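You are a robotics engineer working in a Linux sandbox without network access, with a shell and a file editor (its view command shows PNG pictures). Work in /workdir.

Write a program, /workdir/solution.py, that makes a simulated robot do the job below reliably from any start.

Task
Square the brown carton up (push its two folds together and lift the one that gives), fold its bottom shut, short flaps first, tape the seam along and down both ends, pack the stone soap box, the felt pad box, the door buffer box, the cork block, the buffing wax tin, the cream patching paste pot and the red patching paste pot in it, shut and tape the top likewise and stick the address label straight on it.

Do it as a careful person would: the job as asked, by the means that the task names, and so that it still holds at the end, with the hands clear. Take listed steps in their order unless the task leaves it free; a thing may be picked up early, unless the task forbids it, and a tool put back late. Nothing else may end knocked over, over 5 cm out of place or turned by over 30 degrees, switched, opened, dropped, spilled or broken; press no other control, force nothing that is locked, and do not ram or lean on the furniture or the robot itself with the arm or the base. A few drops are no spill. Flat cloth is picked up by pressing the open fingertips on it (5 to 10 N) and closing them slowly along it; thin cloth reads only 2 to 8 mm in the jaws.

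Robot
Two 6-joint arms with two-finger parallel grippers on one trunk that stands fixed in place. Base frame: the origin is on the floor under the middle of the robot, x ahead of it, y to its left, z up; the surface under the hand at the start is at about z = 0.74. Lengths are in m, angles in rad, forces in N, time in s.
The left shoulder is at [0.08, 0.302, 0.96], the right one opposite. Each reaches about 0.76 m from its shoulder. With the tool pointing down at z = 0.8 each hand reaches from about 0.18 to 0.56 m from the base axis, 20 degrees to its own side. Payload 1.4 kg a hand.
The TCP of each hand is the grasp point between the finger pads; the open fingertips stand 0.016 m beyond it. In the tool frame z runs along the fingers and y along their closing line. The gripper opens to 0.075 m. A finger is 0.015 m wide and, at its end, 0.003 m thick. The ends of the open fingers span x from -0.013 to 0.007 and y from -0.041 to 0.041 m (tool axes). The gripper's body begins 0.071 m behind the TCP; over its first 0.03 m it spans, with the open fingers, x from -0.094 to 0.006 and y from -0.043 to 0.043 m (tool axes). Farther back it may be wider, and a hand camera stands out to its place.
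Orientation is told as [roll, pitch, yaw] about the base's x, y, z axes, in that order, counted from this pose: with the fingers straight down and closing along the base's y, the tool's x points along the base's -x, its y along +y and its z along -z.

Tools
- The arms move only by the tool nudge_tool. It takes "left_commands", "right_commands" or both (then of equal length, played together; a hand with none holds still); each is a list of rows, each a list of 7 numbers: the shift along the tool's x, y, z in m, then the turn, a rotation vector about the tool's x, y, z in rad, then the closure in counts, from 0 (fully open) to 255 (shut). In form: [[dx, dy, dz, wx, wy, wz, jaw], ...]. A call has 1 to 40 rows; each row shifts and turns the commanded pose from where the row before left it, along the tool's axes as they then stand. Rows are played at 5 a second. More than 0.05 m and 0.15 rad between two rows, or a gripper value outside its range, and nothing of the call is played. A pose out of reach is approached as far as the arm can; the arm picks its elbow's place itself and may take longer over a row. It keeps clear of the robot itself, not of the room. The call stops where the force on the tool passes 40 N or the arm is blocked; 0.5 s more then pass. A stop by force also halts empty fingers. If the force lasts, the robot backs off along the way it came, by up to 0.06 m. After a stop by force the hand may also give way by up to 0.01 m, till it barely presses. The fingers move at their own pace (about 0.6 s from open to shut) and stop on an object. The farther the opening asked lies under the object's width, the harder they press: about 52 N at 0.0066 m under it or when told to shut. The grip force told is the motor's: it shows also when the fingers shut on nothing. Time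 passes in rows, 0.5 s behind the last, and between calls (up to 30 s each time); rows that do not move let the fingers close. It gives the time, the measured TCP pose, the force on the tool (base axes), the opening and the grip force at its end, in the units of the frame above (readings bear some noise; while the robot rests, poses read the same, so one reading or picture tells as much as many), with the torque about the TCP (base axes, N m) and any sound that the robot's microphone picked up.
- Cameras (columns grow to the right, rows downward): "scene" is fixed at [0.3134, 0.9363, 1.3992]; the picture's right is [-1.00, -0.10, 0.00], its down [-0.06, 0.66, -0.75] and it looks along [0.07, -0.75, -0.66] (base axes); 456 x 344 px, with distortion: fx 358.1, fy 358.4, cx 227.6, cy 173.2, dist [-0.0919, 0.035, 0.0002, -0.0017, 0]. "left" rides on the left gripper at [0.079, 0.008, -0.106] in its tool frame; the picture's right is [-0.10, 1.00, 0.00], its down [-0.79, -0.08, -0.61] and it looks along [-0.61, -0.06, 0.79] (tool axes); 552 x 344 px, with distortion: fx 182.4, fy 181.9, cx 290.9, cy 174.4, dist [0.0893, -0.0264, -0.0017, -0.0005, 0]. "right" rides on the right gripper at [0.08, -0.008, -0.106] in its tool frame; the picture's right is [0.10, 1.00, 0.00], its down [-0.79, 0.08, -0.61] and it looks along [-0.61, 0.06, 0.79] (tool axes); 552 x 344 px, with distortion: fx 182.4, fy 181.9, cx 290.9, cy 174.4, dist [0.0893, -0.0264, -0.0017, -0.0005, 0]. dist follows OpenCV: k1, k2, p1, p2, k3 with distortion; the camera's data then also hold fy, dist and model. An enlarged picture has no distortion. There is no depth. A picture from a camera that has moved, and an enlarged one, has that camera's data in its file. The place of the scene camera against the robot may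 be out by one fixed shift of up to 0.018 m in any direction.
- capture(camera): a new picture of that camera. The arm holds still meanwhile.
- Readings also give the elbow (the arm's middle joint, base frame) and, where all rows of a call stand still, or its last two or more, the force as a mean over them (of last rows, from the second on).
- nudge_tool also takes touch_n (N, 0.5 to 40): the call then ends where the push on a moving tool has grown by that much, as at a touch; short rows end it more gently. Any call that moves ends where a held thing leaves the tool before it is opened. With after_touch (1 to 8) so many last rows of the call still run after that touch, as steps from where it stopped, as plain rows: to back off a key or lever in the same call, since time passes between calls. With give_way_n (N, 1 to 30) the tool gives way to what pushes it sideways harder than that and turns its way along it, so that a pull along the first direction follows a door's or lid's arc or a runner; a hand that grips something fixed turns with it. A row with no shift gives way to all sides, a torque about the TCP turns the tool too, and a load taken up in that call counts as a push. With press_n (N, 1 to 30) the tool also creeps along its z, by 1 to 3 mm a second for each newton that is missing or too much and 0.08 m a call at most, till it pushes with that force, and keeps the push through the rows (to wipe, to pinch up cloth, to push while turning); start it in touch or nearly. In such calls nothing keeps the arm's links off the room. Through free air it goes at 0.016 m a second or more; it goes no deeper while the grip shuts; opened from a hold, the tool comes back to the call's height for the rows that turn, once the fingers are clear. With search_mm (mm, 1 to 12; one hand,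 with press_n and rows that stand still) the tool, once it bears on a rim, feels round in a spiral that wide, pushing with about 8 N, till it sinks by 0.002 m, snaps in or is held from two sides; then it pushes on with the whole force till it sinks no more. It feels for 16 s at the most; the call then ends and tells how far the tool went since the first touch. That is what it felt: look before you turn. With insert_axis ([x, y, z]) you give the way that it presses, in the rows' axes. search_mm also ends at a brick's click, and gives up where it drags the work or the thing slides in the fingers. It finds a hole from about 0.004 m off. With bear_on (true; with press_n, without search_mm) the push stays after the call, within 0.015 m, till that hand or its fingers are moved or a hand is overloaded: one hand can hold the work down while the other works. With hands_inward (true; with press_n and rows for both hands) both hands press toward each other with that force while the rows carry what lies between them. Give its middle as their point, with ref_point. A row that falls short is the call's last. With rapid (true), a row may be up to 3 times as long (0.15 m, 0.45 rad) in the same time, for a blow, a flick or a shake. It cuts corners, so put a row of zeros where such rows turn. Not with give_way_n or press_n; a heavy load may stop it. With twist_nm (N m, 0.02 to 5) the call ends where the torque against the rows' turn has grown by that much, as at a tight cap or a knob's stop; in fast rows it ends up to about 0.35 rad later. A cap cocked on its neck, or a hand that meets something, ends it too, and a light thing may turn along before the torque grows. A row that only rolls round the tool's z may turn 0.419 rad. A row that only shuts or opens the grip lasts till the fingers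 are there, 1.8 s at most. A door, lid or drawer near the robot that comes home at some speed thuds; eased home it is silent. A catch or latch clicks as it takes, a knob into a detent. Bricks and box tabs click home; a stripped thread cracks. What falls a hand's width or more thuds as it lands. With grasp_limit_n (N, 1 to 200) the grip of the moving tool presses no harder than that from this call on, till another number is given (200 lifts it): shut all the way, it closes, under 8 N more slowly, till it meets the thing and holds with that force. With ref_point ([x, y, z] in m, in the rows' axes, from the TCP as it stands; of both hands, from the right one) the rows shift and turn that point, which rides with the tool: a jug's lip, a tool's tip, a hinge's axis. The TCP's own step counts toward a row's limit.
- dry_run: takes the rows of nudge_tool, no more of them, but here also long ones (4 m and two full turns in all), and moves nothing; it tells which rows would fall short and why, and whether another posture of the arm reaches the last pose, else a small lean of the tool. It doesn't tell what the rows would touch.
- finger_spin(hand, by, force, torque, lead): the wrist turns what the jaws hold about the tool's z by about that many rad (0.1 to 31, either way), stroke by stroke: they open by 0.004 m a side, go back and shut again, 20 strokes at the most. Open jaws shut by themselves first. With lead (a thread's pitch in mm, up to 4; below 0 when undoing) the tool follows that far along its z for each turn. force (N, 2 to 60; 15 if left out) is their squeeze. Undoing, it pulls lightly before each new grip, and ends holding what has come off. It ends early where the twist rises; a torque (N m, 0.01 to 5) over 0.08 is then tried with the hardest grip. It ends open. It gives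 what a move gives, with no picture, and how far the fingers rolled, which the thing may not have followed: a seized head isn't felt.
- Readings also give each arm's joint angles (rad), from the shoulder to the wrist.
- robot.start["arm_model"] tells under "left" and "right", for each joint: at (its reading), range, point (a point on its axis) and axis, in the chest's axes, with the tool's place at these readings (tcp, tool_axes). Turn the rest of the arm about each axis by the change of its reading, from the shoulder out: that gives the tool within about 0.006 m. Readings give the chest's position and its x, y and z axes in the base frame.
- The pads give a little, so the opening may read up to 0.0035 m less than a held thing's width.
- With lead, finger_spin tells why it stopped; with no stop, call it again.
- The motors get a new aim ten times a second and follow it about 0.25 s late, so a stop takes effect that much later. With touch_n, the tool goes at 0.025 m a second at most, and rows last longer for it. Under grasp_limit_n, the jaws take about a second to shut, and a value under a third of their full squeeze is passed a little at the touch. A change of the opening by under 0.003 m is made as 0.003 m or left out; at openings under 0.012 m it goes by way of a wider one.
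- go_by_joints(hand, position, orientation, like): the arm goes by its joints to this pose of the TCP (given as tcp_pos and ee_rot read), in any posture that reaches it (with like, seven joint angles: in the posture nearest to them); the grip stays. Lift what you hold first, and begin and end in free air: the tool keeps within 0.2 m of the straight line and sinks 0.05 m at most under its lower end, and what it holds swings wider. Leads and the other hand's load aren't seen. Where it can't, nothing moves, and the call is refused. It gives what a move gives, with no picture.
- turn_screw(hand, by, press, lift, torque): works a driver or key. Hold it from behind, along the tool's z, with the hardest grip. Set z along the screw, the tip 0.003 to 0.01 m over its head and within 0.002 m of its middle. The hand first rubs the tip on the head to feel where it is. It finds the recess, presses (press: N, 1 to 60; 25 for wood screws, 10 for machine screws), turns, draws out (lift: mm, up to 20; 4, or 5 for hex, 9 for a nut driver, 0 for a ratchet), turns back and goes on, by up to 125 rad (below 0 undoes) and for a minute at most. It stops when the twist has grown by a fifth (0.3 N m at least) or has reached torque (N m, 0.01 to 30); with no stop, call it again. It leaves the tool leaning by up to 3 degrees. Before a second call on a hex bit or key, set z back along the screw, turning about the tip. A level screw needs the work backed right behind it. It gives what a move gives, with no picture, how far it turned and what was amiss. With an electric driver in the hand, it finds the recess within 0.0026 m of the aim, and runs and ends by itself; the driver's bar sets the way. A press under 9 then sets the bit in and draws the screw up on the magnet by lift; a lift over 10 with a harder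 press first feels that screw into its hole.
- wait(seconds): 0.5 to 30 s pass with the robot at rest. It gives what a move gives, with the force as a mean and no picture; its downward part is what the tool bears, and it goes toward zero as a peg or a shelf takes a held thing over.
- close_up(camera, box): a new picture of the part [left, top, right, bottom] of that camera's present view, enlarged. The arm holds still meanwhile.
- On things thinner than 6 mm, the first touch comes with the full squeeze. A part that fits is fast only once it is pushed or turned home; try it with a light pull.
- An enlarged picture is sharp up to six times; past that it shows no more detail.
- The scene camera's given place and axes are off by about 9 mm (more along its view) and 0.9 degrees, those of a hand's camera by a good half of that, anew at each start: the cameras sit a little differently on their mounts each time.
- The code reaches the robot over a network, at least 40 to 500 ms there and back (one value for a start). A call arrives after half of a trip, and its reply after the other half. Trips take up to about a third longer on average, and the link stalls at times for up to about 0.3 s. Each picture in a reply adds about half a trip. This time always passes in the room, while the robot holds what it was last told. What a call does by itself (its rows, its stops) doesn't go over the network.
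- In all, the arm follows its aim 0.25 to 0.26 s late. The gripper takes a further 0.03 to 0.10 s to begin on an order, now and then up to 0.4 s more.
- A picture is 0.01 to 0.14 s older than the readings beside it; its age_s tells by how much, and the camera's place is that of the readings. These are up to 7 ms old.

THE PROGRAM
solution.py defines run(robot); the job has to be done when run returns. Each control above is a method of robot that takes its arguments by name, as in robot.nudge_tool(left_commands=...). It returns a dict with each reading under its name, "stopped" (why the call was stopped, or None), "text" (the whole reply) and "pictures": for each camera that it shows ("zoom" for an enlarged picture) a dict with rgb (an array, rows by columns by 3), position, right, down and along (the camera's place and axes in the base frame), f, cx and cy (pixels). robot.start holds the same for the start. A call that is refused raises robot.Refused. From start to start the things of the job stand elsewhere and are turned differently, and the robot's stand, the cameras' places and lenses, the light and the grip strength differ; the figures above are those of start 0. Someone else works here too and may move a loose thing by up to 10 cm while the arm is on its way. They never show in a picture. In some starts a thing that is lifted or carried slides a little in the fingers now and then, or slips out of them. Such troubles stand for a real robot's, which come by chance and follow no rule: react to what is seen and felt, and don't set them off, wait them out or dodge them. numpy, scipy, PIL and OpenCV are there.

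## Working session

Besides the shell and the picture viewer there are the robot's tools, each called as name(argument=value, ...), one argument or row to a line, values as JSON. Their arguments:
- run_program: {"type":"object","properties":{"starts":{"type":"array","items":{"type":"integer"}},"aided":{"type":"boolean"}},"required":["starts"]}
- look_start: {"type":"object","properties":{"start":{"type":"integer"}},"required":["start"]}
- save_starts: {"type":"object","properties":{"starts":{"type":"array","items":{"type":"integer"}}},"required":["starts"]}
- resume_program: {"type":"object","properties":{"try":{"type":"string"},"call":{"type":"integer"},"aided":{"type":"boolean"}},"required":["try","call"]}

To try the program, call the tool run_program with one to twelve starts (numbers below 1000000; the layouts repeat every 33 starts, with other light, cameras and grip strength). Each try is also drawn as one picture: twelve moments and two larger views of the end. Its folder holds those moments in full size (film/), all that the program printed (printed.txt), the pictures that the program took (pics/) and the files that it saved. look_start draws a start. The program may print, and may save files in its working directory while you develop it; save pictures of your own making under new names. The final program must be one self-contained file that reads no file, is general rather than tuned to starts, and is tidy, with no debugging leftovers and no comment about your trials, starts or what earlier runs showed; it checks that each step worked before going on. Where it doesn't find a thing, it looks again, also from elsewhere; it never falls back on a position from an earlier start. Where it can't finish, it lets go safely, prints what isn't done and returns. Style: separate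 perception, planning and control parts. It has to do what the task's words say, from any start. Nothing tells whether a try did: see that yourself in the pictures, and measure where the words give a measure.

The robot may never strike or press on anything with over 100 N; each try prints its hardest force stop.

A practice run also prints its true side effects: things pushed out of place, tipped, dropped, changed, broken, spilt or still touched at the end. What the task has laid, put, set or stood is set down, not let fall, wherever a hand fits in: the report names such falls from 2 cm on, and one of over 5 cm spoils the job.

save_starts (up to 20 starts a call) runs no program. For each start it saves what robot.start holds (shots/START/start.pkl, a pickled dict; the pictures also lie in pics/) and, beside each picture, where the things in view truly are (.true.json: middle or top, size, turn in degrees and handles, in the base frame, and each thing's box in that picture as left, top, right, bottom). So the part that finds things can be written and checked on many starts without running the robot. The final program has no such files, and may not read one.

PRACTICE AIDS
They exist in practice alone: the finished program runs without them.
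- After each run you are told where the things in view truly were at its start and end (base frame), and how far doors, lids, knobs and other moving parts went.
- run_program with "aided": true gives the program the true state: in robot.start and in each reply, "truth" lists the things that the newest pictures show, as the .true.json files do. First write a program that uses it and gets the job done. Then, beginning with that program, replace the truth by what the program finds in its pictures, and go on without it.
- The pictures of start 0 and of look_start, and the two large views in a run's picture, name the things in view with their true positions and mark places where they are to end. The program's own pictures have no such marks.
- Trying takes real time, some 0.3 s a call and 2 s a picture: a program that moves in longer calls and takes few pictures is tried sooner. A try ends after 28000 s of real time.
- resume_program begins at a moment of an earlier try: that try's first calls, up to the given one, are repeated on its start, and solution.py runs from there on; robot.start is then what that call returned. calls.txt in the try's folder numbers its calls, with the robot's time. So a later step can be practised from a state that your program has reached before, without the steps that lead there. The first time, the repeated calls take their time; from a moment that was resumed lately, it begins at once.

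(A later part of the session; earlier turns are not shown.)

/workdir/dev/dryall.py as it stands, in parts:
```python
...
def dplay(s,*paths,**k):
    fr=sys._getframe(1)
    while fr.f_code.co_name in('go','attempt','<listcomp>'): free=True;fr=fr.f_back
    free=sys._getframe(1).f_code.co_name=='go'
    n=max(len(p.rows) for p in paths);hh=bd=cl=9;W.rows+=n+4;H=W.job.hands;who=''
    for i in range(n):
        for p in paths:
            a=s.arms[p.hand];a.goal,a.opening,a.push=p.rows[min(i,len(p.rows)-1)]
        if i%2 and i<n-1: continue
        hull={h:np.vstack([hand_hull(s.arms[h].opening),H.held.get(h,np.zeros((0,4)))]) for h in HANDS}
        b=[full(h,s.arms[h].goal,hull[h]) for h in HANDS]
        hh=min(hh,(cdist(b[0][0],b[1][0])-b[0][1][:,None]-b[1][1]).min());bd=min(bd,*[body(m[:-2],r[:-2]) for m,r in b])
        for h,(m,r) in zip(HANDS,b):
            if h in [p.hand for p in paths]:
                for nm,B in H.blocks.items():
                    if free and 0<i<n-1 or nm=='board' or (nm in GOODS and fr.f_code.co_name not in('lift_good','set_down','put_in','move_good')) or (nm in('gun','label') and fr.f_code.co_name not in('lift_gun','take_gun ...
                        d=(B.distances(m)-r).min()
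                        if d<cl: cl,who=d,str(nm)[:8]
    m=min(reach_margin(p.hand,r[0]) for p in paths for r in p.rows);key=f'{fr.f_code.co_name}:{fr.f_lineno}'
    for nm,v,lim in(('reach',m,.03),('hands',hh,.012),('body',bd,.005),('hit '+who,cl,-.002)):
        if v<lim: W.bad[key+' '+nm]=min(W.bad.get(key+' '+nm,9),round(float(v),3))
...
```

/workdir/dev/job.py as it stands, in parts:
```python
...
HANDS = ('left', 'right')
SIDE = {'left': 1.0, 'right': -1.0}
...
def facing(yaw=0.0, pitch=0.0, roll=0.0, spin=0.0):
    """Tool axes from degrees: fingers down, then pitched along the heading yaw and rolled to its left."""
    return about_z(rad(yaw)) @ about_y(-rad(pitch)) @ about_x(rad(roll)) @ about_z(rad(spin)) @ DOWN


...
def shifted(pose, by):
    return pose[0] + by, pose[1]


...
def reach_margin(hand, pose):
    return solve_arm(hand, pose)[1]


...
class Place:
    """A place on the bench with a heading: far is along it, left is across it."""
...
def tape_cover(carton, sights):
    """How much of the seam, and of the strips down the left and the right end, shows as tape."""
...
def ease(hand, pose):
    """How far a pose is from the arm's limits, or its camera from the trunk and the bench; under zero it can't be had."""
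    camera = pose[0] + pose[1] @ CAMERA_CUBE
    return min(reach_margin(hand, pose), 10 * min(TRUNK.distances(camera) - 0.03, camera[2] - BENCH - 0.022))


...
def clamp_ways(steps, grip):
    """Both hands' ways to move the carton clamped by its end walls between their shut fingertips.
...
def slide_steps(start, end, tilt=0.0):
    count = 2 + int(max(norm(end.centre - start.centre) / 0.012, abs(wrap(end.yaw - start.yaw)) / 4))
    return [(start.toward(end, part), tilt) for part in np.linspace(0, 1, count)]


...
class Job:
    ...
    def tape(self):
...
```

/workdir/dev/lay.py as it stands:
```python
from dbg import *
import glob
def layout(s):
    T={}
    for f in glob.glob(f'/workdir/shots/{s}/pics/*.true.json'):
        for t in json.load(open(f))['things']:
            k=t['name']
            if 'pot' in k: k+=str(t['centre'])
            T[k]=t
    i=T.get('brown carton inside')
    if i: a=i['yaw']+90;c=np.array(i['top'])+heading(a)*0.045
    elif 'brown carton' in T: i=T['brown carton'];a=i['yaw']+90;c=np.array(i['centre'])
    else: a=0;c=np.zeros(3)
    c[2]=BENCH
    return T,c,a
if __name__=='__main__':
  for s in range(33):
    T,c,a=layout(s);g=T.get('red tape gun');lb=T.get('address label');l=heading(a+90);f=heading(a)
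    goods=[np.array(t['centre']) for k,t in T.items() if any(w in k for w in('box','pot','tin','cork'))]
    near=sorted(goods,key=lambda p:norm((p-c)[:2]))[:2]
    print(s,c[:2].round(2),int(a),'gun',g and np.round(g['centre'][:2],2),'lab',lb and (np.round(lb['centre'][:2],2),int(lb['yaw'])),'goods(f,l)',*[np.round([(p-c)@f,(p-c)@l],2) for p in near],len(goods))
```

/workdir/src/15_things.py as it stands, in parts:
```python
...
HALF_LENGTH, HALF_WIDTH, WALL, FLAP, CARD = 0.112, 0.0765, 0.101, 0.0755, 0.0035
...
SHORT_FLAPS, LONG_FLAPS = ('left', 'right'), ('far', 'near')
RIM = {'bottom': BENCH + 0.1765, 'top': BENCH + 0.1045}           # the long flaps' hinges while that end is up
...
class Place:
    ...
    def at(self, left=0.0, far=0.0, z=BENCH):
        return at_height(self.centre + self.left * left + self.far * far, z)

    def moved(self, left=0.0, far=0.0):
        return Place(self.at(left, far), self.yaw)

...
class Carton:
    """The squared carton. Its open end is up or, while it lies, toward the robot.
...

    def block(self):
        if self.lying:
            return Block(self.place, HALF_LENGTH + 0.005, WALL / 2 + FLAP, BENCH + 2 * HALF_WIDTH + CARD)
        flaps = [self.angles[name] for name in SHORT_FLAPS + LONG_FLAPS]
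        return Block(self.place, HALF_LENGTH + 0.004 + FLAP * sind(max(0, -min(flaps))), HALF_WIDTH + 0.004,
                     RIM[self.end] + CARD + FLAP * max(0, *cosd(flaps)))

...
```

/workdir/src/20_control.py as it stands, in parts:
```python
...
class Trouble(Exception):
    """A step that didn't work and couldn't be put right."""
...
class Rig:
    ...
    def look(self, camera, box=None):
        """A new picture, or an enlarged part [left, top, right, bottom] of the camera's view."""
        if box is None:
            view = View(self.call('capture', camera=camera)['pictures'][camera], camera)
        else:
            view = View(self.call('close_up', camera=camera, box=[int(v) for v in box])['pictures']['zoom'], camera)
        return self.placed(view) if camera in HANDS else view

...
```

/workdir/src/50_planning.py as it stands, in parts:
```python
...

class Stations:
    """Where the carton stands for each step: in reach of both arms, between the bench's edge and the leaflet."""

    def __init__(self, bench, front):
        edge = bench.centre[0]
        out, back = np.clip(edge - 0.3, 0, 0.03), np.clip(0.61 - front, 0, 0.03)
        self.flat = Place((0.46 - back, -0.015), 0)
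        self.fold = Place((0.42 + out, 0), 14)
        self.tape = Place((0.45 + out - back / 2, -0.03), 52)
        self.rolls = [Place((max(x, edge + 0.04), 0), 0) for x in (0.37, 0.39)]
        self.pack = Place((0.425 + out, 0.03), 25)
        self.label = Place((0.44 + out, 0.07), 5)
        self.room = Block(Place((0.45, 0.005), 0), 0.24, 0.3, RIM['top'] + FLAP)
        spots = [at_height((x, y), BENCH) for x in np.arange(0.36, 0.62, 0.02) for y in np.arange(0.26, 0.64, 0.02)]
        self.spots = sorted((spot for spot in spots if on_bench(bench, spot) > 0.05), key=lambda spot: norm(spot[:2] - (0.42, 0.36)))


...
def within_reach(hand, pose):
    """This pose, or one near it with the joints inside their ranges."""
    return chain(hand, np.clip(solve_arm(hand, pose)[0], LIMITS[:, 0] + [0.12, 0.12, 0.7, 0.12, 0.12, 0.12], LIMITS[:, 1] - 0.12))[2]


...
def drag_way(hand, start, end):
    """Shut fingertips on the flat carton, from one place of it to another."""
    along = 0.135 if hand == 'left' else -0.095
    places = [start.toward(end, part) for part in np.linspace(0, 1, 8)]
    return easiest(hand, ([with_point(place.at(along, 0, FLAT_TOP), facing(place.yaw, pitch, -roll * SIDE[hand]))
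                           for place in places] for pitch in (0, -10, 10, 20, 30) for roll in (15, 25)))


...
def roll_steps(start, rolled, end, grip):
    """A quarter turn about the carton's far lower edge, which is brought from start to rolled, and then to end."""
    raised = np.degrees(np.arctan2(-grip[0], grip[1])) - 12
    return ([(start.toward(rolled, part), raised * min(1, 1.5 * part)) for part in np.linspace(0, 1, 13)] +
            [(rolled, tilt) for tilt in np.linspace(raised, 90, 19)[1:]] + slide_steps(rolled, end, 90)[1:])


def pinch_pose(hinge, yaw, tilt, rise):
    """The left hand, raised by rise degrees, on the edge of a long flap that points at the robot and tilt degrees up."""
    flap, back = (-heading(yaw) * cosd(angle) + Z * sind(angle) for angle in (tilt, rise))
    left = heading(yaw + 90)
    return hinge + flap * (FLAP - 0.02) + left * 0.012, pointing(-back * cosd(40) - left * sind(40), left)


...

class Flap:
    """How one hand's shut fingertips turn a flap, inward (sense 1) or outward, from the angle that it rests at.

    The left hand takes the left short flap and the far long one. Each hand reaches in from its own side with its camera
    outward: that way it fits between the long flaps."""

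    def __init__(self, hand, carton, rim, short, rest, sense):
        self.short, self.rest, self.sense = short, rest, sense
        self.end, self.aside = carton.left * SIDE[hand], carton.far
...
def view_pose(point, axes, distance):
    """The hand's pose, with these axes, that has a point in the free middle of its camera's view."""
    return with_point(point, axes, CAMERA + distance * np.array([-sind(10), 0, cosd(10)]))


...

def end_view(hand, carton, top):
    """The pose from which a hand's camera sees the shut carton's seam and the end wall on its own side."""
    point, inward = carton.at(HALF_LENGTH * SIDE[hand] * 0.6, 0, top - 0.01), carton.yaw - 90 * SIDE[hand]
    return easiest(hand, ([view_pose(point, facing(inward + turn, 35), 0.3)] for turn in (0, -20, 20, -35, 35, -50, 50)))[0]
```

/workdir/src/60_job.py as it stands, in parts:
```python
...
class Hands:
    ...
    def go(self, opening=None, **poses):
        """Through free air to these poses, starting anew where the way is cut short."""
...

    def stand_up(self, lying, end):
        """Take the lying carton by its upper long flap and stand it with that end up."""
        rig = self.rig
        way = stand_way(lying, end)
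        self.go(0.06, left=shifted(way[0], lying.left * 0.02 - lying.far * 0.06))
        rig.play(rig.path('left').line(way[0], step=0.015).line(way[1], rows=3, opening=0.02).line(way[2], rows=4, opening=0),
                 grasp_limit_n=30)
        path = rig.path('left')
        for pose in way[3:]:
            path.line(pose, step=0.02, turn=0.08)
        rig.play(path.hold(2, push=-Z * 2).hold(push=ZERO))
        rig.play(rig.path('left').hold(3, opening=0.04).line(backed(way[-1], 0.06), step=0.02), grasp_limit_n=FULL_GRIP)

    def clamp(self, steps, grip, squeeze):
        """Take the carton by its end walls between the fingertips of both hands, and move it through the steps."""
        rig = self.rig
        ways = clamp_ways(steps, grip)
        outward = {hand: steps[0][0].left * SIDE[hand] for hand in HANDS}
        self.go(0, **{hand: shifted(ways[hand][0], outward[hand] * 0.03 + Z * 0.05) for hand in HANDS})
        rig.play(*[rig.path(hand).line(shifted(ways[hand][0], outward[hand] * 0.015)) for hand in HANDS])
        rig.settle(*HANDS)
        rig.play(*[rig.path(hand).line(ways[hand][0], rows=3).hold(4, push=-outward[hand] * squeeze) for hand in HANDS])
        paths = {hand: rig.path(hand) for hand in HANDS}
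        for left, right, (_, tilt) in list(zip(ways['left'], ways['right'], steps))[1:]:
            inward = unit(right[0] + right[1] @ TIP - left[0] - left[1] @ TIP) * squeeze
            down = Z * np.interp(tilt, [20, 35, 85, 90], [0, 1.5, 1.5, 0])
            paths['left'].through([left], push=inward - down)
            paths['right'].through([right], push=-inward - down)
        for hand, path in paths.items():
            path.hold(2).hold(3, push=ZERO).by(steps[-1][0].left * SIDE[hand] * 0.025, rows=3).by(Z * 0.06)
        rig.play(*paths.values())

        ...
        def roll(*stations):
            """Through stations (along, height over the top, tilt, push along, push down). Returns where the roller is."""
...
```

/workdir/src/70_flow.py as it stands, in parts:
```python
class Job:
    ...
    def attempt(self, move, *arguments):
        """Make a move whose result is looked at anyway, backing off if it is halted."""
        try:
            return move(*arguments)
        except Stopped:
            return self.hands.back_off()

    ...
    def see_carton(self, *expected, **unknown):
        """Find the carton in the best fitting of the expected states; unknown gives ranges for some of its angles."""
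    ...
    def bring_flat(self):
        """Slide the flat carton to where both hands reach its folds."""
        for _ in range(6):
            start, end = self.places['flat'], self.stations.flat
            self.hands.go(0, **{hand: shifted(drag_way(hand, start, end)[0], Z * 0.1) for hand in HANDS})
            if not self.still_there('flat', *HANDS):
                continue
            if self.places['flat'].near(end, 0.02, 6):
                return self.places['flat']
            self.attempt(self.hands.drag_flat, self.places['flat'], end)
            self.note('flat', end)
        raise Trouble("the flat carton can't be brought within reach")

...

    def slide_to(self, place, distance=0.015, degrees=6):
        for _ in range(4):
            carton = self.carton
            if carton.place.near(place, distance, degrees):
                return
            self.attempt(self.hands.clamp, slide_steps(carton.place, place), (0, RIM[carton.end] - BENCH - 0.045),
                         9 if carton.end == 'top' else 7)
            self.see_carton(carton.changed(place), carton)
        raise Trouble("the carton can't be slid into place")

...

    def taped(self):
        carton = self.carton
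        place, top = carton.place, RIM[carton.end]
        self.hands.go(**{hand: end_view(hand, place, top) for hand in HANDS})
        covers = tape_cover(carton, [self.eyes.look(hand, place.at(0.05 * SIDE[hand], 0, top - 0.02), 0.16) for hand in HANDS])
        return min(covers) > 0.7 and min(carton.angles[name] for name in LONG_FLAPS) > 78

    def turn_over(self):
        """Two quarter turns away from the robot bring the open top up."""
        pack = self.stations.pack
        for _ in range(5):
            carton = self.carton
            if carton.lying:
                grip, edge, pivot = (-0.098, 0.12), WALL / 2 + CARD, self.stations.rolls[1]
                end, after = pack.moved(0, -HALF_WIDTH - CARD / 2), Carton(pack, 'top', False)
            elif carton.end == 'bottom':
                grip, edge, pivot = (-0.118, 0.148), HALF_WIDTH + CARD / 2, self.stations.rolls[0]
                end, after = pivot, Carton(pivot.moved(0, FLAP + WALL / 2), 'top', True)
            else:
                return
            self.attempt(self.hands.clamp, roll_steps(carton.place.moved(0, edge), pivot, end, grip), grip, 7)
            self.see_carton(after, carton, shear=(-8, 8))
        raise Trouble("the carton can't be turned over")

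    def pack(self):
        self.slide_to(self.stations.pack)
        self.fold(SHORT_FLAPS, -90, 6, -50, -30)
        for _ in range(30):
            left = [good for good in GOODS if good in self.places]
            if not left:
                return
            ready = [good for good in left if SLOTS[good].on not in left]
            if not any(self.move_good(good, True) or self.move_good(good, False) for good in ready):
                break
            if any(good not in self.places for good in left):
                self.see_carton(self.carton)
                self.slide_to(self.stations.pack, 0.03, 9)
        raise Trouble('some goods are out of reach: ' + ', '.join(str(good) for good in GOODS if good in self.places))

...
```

```bash
cd /workdir; cat > dev/ed.py <<'E'
def sub(p,*pairs):
    p='/workdir/src/'+p if '/' not in p else p
    s=open(p).read()
    for a,b in zip(pairs[::2],pairs[1::2]):
        assert s.count(a)==1,(p,a,s.count(a))
        s=s.replace(a,b)
    open(p,'w').write(s)
def cut(p,a,b,new=''):
    p='/workdir/src/'+p;s=open(p).read();i=s.index(a);k=s.index(b,i) if b else len(s);open(p,'w').write(s[:i]+new+s[k:])
E
cp src/50_planning.py tmp/50_pinch.py; cp src/60_job.py tmp/60_pinch.py
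cd dev; python3 - <<'E'
from ed import *
cut('50_planning.py','def pinch_pose','class Flap:')
cut('60_job.py','    def stand_up(','    def clamp(')
cut('50_planning.py','def end_view',None,'''def end_view(carton, top):
    """The pose from which the right hand's camera sees the end wall that faces away from the robot."""
    return view_pose(carton.at(-0.08, 0, top - 0.01), facing(carton.yaw + 45, 35), 0.28)

''')
cut('70_flow.py','    def stand_up(','    def slide_to(','''    def roll(self, pivot, after):
        """A quarter turn away from the robot, about the carton's far lower edge, which is drawn to pivot for it."""
        before = self.carton
        for _ in range(3):
            edge, grip = ROLLS[before.end, before.lying]
            steps = roll_steps(self.carton.place.moved(0, edge), pivot, after.place.moved(0, after.near_edge()), grip)
            self.attempt(self.hands.clamp, steps, grip, 7)
            self.see_carton(after, self.carton, shear=(-10, 10))
            if self.carton.lying == after.lying:
                return
        raise Trouble("the carton can't be turned over")

    def stand_up(self):
        self.roll(self.stations.rolls[0], Carton(self.stations.fold, 'bottom', False))

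    def turn_over(self):
        first, second = self.stations.rolls
        self.roll(first, Carton(first.moved(0, FLAP + WALL / 2), 'top', True))
        self.roll(second, Carton(self.stations.pack, 'top', False))

''')
cut('70_flow.py','    def turn_over(self):\n        """Two','    def pack(')
cut('70_flow.py','    def taped(','    def pack(','''    def taped(self):
        carton = self.carton
        place, top = carton.place, RIM[carton.end]
        self.hands.go(right=end_view(place, top))
        covers = tape_cover(carton, [self.eyes.look(hand, place.at(0.05 * SIDE[hand], 0, top - 0.02), 0.16) for hand in HANDS])
        return min(covers) > 0.7 and min(carton.angles[name] for name in LONG_FLAPS) > 78

''')
sub('70_flow.py',"shifted(drag_way(hand, start, end)[0], Z * 0.1) for","within_reach(hand, shifted(drag_way(hand, start, end)[0], Z * 0.1)) for")
sub('15_things.py','''    def block(self):
''','''    def near_edge(self):
        return -FLAP - WALL / 2 if self.lying else -HALF_WIDTH - CARD / 2

    def block(self):
''')
sub('50_planning.py','''

class Stations:''','''
# For a quarter turn of the carton, by its open end and whether it lies: how far its far lower edge is from its place,
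# and where the fingertips take it, as (far, up) from that edge.
ROLLS = {('bottom', True): (FLAP + WALL / 2, (-0.162, 0.122)), ('bottom', False): (HALF_WIDTH + CARD / 2, (-0.118, 0.148)),
         ('top', True): (WALL / 2 + CARD, (-0.098, 0.12))}


class Stations:''')
sub('/workdir/dev/dryall.py',"    free=sys._getframe(1).f_code.co_name=='go'","    free=sys._getframe(1).f_code.co_name=='go' and fr.f_code.co_name!='see_carton'")
E
python3 build.py; timeout 550 python3 dryall.py $(seq 0 16) > ../tmp/d1.txt & timeout 550 python3 dryall.py $(seq 17 32) > ../tmp/d2.txt; wait; cat ../tmp/d1.txt ../tmp/d2.txt | cut -c1-420
```

```text
0  763s cpu4 (305,-390,70.0) {'clamp:1802 reach': -0.084, 'see_carton:2072 reach': 0.008, 'taped:2245 reach': -0.504, 'clamp:1790 reach': -0.369, 'lay_label:1971 hands': 0.009, 'lay_label:1974 hands': -0.013, 'lay_label:1975 hands': -0.005}
1  725s cpu3 (305,-420,70.0) {}
2  764s cpu3 (380,-390,60.0) {'bring_flat:2149 body': -0.08, 'drag_flat:1730 reach': -0.12, 'drag_flat:1730 body': -0.144}
3  781s cpu4 (305,-375,40.0) {}
4  746s cpu3 (395,-420,70.0) {}
5  737s cpu3 (380,-390,70.0) {}
6  775s cpu4 (275,-390,60.0) {'clamp:1790 reach': -0.375}
7  761s cpu4 (350,-345,30.0) {}
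8  793s cpu4 (410,-420,70.0) {}
9  792s cpu4 (425,-420,60.0) {}
10  753s cpu5 (410,-540,40.0) {'clamp:1802 reach': -0.368, 'see_carton:2072 reach': -0.071, 'run_tape:1925 reach': 0.0, 'run_tape:1948 reach': 0.006, 'taped:2245 reach': -0.748, 'clamp:1790 reach': -0.384, 'stick_label:2277 reach': 0.015, 'peel_label:1957 reach': -0.035}
11  749s cpu4 (425,-540,50.0) {}
12  750s cpu3 (380,-405,70.0) {}
13  767s cpu4 (320,-345,40.0) {}
14  768s cpu3 (395,-390,60.0) {}
15  795s cpu4 (395,-405,60.0) {}
16 ? 731s cpu3 (335,-390,70.0) {}
17  763s cpu3 (380,-390,60.0) {'clamp:1802 reach': -0.084, 'see_carton:2072 reach': 0.009, 'taped:2245 reach': -0.504, 'clamp:1790 reach': -0.369, 'lay_label:1974 hands': -0.013, 'lay_label:1975 hands': -0.005}
18  769s cpu3 (410,-420,60.0) {}
19  769s cpu3 (320,-390,70.0) {}
20  742s cpu3 (410,-405,70.0) {}
21  766s cpu3 (380,-540,40.0) {}
22  750s cpu3 (515,-465,50.0) {'stick_label:2277 reach': -0.236, 'peel_label:1953 reach': -0.214, 'peel_label:1955 reach': -0.136, 'peel_label:1957 reach': -0.415, 'lay_label:1971 reach': -0.281}
23  755s cpu3 (350,-420,60.0) {'lift_good:1847 reach': 0.028, 'lift_good:1849 reach': 0.028}
24  763s cpu3 (350,-390,70.0) {}
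25  791s cpu4 (320,-375,60.0) {}
26  787s cpu4 (425,-420,60.0) {'stick_label:2273 hit label': -0.002}
27  751s cpu3 (320,-390,70.0) {}
28  752s cpu3 (425,-420,60.0) {}
29  757s cpu3 (455,-495,50.0) {}
30  774s cpu4 (380,-585,50.0) {}
31  771s cpu4 (305,-540,30.0) {}
32  756s cpu4 (305,-375,60.0) {}
```

```bash
cd /workdir/dev; cat > t.py <<'E'
from dryall import *
def mg(h,w): return ' '.join('%.0f'%(100*reach_margin(h,p)) for p in w)
for out,edge in((0,.24),(.03,.34)):
    S=Stations(Place([edge,0],0),9);print('out',out)
    for nm,c,piv,after in(('T1',Carton(S.flat.moved(.087),'bottom',True),S.rolls[0],Carton(S.fold,'bottom',False)),('T2',Carton(S.tape,'bottom',False),S.rolls[0],Carton(S.rolls[0].moved(0,.126),'top',True)),('T3',Carton(S.rolls[0].moved(0,.126),'top',True),S.rolls[1],Carton(S.pack,'top',False))):
        e,g=ROLLS[c.end,c.lying];W_=clamp_ways(roll_steps(c.place.moved(0,e),piv,after.place.moved(0,after.near_edge()),g),g)
        for h in HANDS: print(nm,h[0],mg(h,W_[h][::3]+W_[h][-1:]))
    for nm,a,b,z in(('s1',S.fold,S.tape,.13),('s2',S.pack,S.tape,.06),('s3',S.tape,S.label,.06)):
        W_=clamp_ways(slide_steps(a,b),(0,z))
        for h in HANDS: print(nm,h[0],mg(h,W_[h][::3]+W_[h][-1:]))
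    for top in RIM.values():
        print([(t,p,d,round(ease('right',view_pose(S.tape.at(-0.08,0,top-.01),facing(52+t,p),d)),2)) for t in(15,30,45) for p in(20,35,50) for d in (.28,) ])
st=Place([.5,.09],-28).moved(-.075)
for h in HANDS: print(mg(h,drag_way(h,st,S.flat)),drag_way(h,st,S.flat)[0][0])
E
python3 t.py
```

```text
out 0
T1 l 94 81 71 69 73 71 70 69 70 71 73 93 98
T1 r 106 91 78 73 73 71 70 69 70 71 73 59 53
T2 l 44 78 84 90 79 76 75 75 76 79 72 72
T2 r 47 71 74 72 79 76 75 75 76 79 72 72
T3 l 97 92 88 87 90 85 83 82 83 84 83 112 96 87
T3 r 97 92 88 87 90 88 89 92 97 104 112 97 71 62
s1 l 96 91 83 66 56
s1 r 77 75 73 51 30
s2 l 67 67 67 56
s2 r 69 67 61 44
s3 l 56 70 77 88 105 105
s3 r 44 51 67 94 114 114
[(15, 20, 0.28, -0.47), (15, 35, 0.28, 0.16), (15, 50, 0.28, 0.59), (30, 20, 0.28, -0.59), (30, 35, 0.28, -0.25), (30, 50, 0.28, 0.11), (45, 20, 0.28, -0.73), (45, 35, 0.28, -0.5), (45, 50, 0.28, -0.47)]
[(15, 20, 0.28, -0.13), (15, 35, 0.28, 0.51), (15, 50, 0.28, 0.79), (30, 20, 0.28, -0.19), (30, 35, 0.28, 0.21), (30, 50, 0.28, 0.42), (45, 20, 0.28, -0.32), (45, 35, 0.28, -0.28), (45, 50, 0.28, -0.35)]
out 0.03
T1 l 94 81 70 68 73 70 68 68 68 68 70 89 94
T1 r 106 91 77 72 73 73 76 79 84 90 98 77 66
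T2 l 50 83 91 89 78 75 73 73 74 76 63 63
T2 r 46 75 82 73 78 75 73 73 74 76 63 63
T3 l 95 91 87 87 90 85 83 82 83 84 83 109 108 100
T3 r 95 91 87 87 90 88 89 92 97 104 112 85 46 34
s1 l 109 103 95 71 61
s1 r 68 59 44 22 1
s2 l 80 79 72 61
s2 r 40 37 31 14
s3 l 61 82 90 102 109 109
s3 r 42 32 38 65 97 97
[(15, 20, 0.28, -0.69), (15, 35, 0.28, -0.1), (15, 50, 0.28, 0.54), (30, 20, 0.28, -0.81), (30, 35, 0.28, -0.36), (30, 50, 0.28, -0.07), (45, 20, 0.28, -0.96), (45, 35, 0.28, -0.75), (45, 50, 0.28, -0.61)]
[(15, 20, 0.28, -0.27), (15, 35, 0.28, 0.42), (15, 50, 0.28, 0.78), (30, 20, 0.28, -0.41), (30, 35, 0.28, 0.03), (30, 50, 0.28, 0.34), (45, 20, 0.28, -0.56), (45, 35, 0.28, -0.37), (45, 50, 0.28, -0.33)]
26 39 52 66 79 92 99 105 [0.5277 0.1479 0.7662]
107 103 99 95 90 86 80 74 [ 0.4182 -0.0638  0.7665]
```

```bash
cd /workdir; ls; wc -l src/*; ls dev
```

```text
dev
pics
runs
shots
solution.py
src
start0
tmp
    16 src/00_head.py
   205 src/10_geometry.py
   151 src/15_things.py
   272 src/20_control.py
   198 src/30_calibration.py
   411 src/40_eyes.py
   417 src/50_planning.py
   312 src/60_job.py
   323 src/70_flow.py
  2305 total
__pycache__
aligned.pkl
build.py
cal2.py
cal3.py
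cal4.py
cal5.py
cal6.py
calib_fit.py
calib_study.py
calposes.pkl
cam0.py
ctl0.py
ctl1.py
dbg.py
dry.py
dryall.py
drys.py
ds.py
ed.py
fr_fit.py
gen_cal.py
gen_cal2.py
job.py
kin.py
kp_fit.py
lay.py
layouts.py
lg.sh
mos.py
ortho_all.py
ov.py
plot_lay.py
s_d1.py
s_d2.py
s_gun.py
s_lab.py
s_look.py
s_one.py
s_one2.py
s_pack.py
s_pack2.py
s_pack3.py
s_pack4.py
s_roll.py
s_t5.py
s_t6.py
s_t7.py
s_t8.py
s_tape.py
s_tape2.py
s_tape3.py
s_tape4.py
search_gun.py
servo_fit.py
t.py
t1.py
t2.py
t3.py
t4.py
t5.py
t6.py
t7.py
t8.py
t_align.py
t_bench.py
t_cart.py
t_cork.py
t_det.py
tp.py
```

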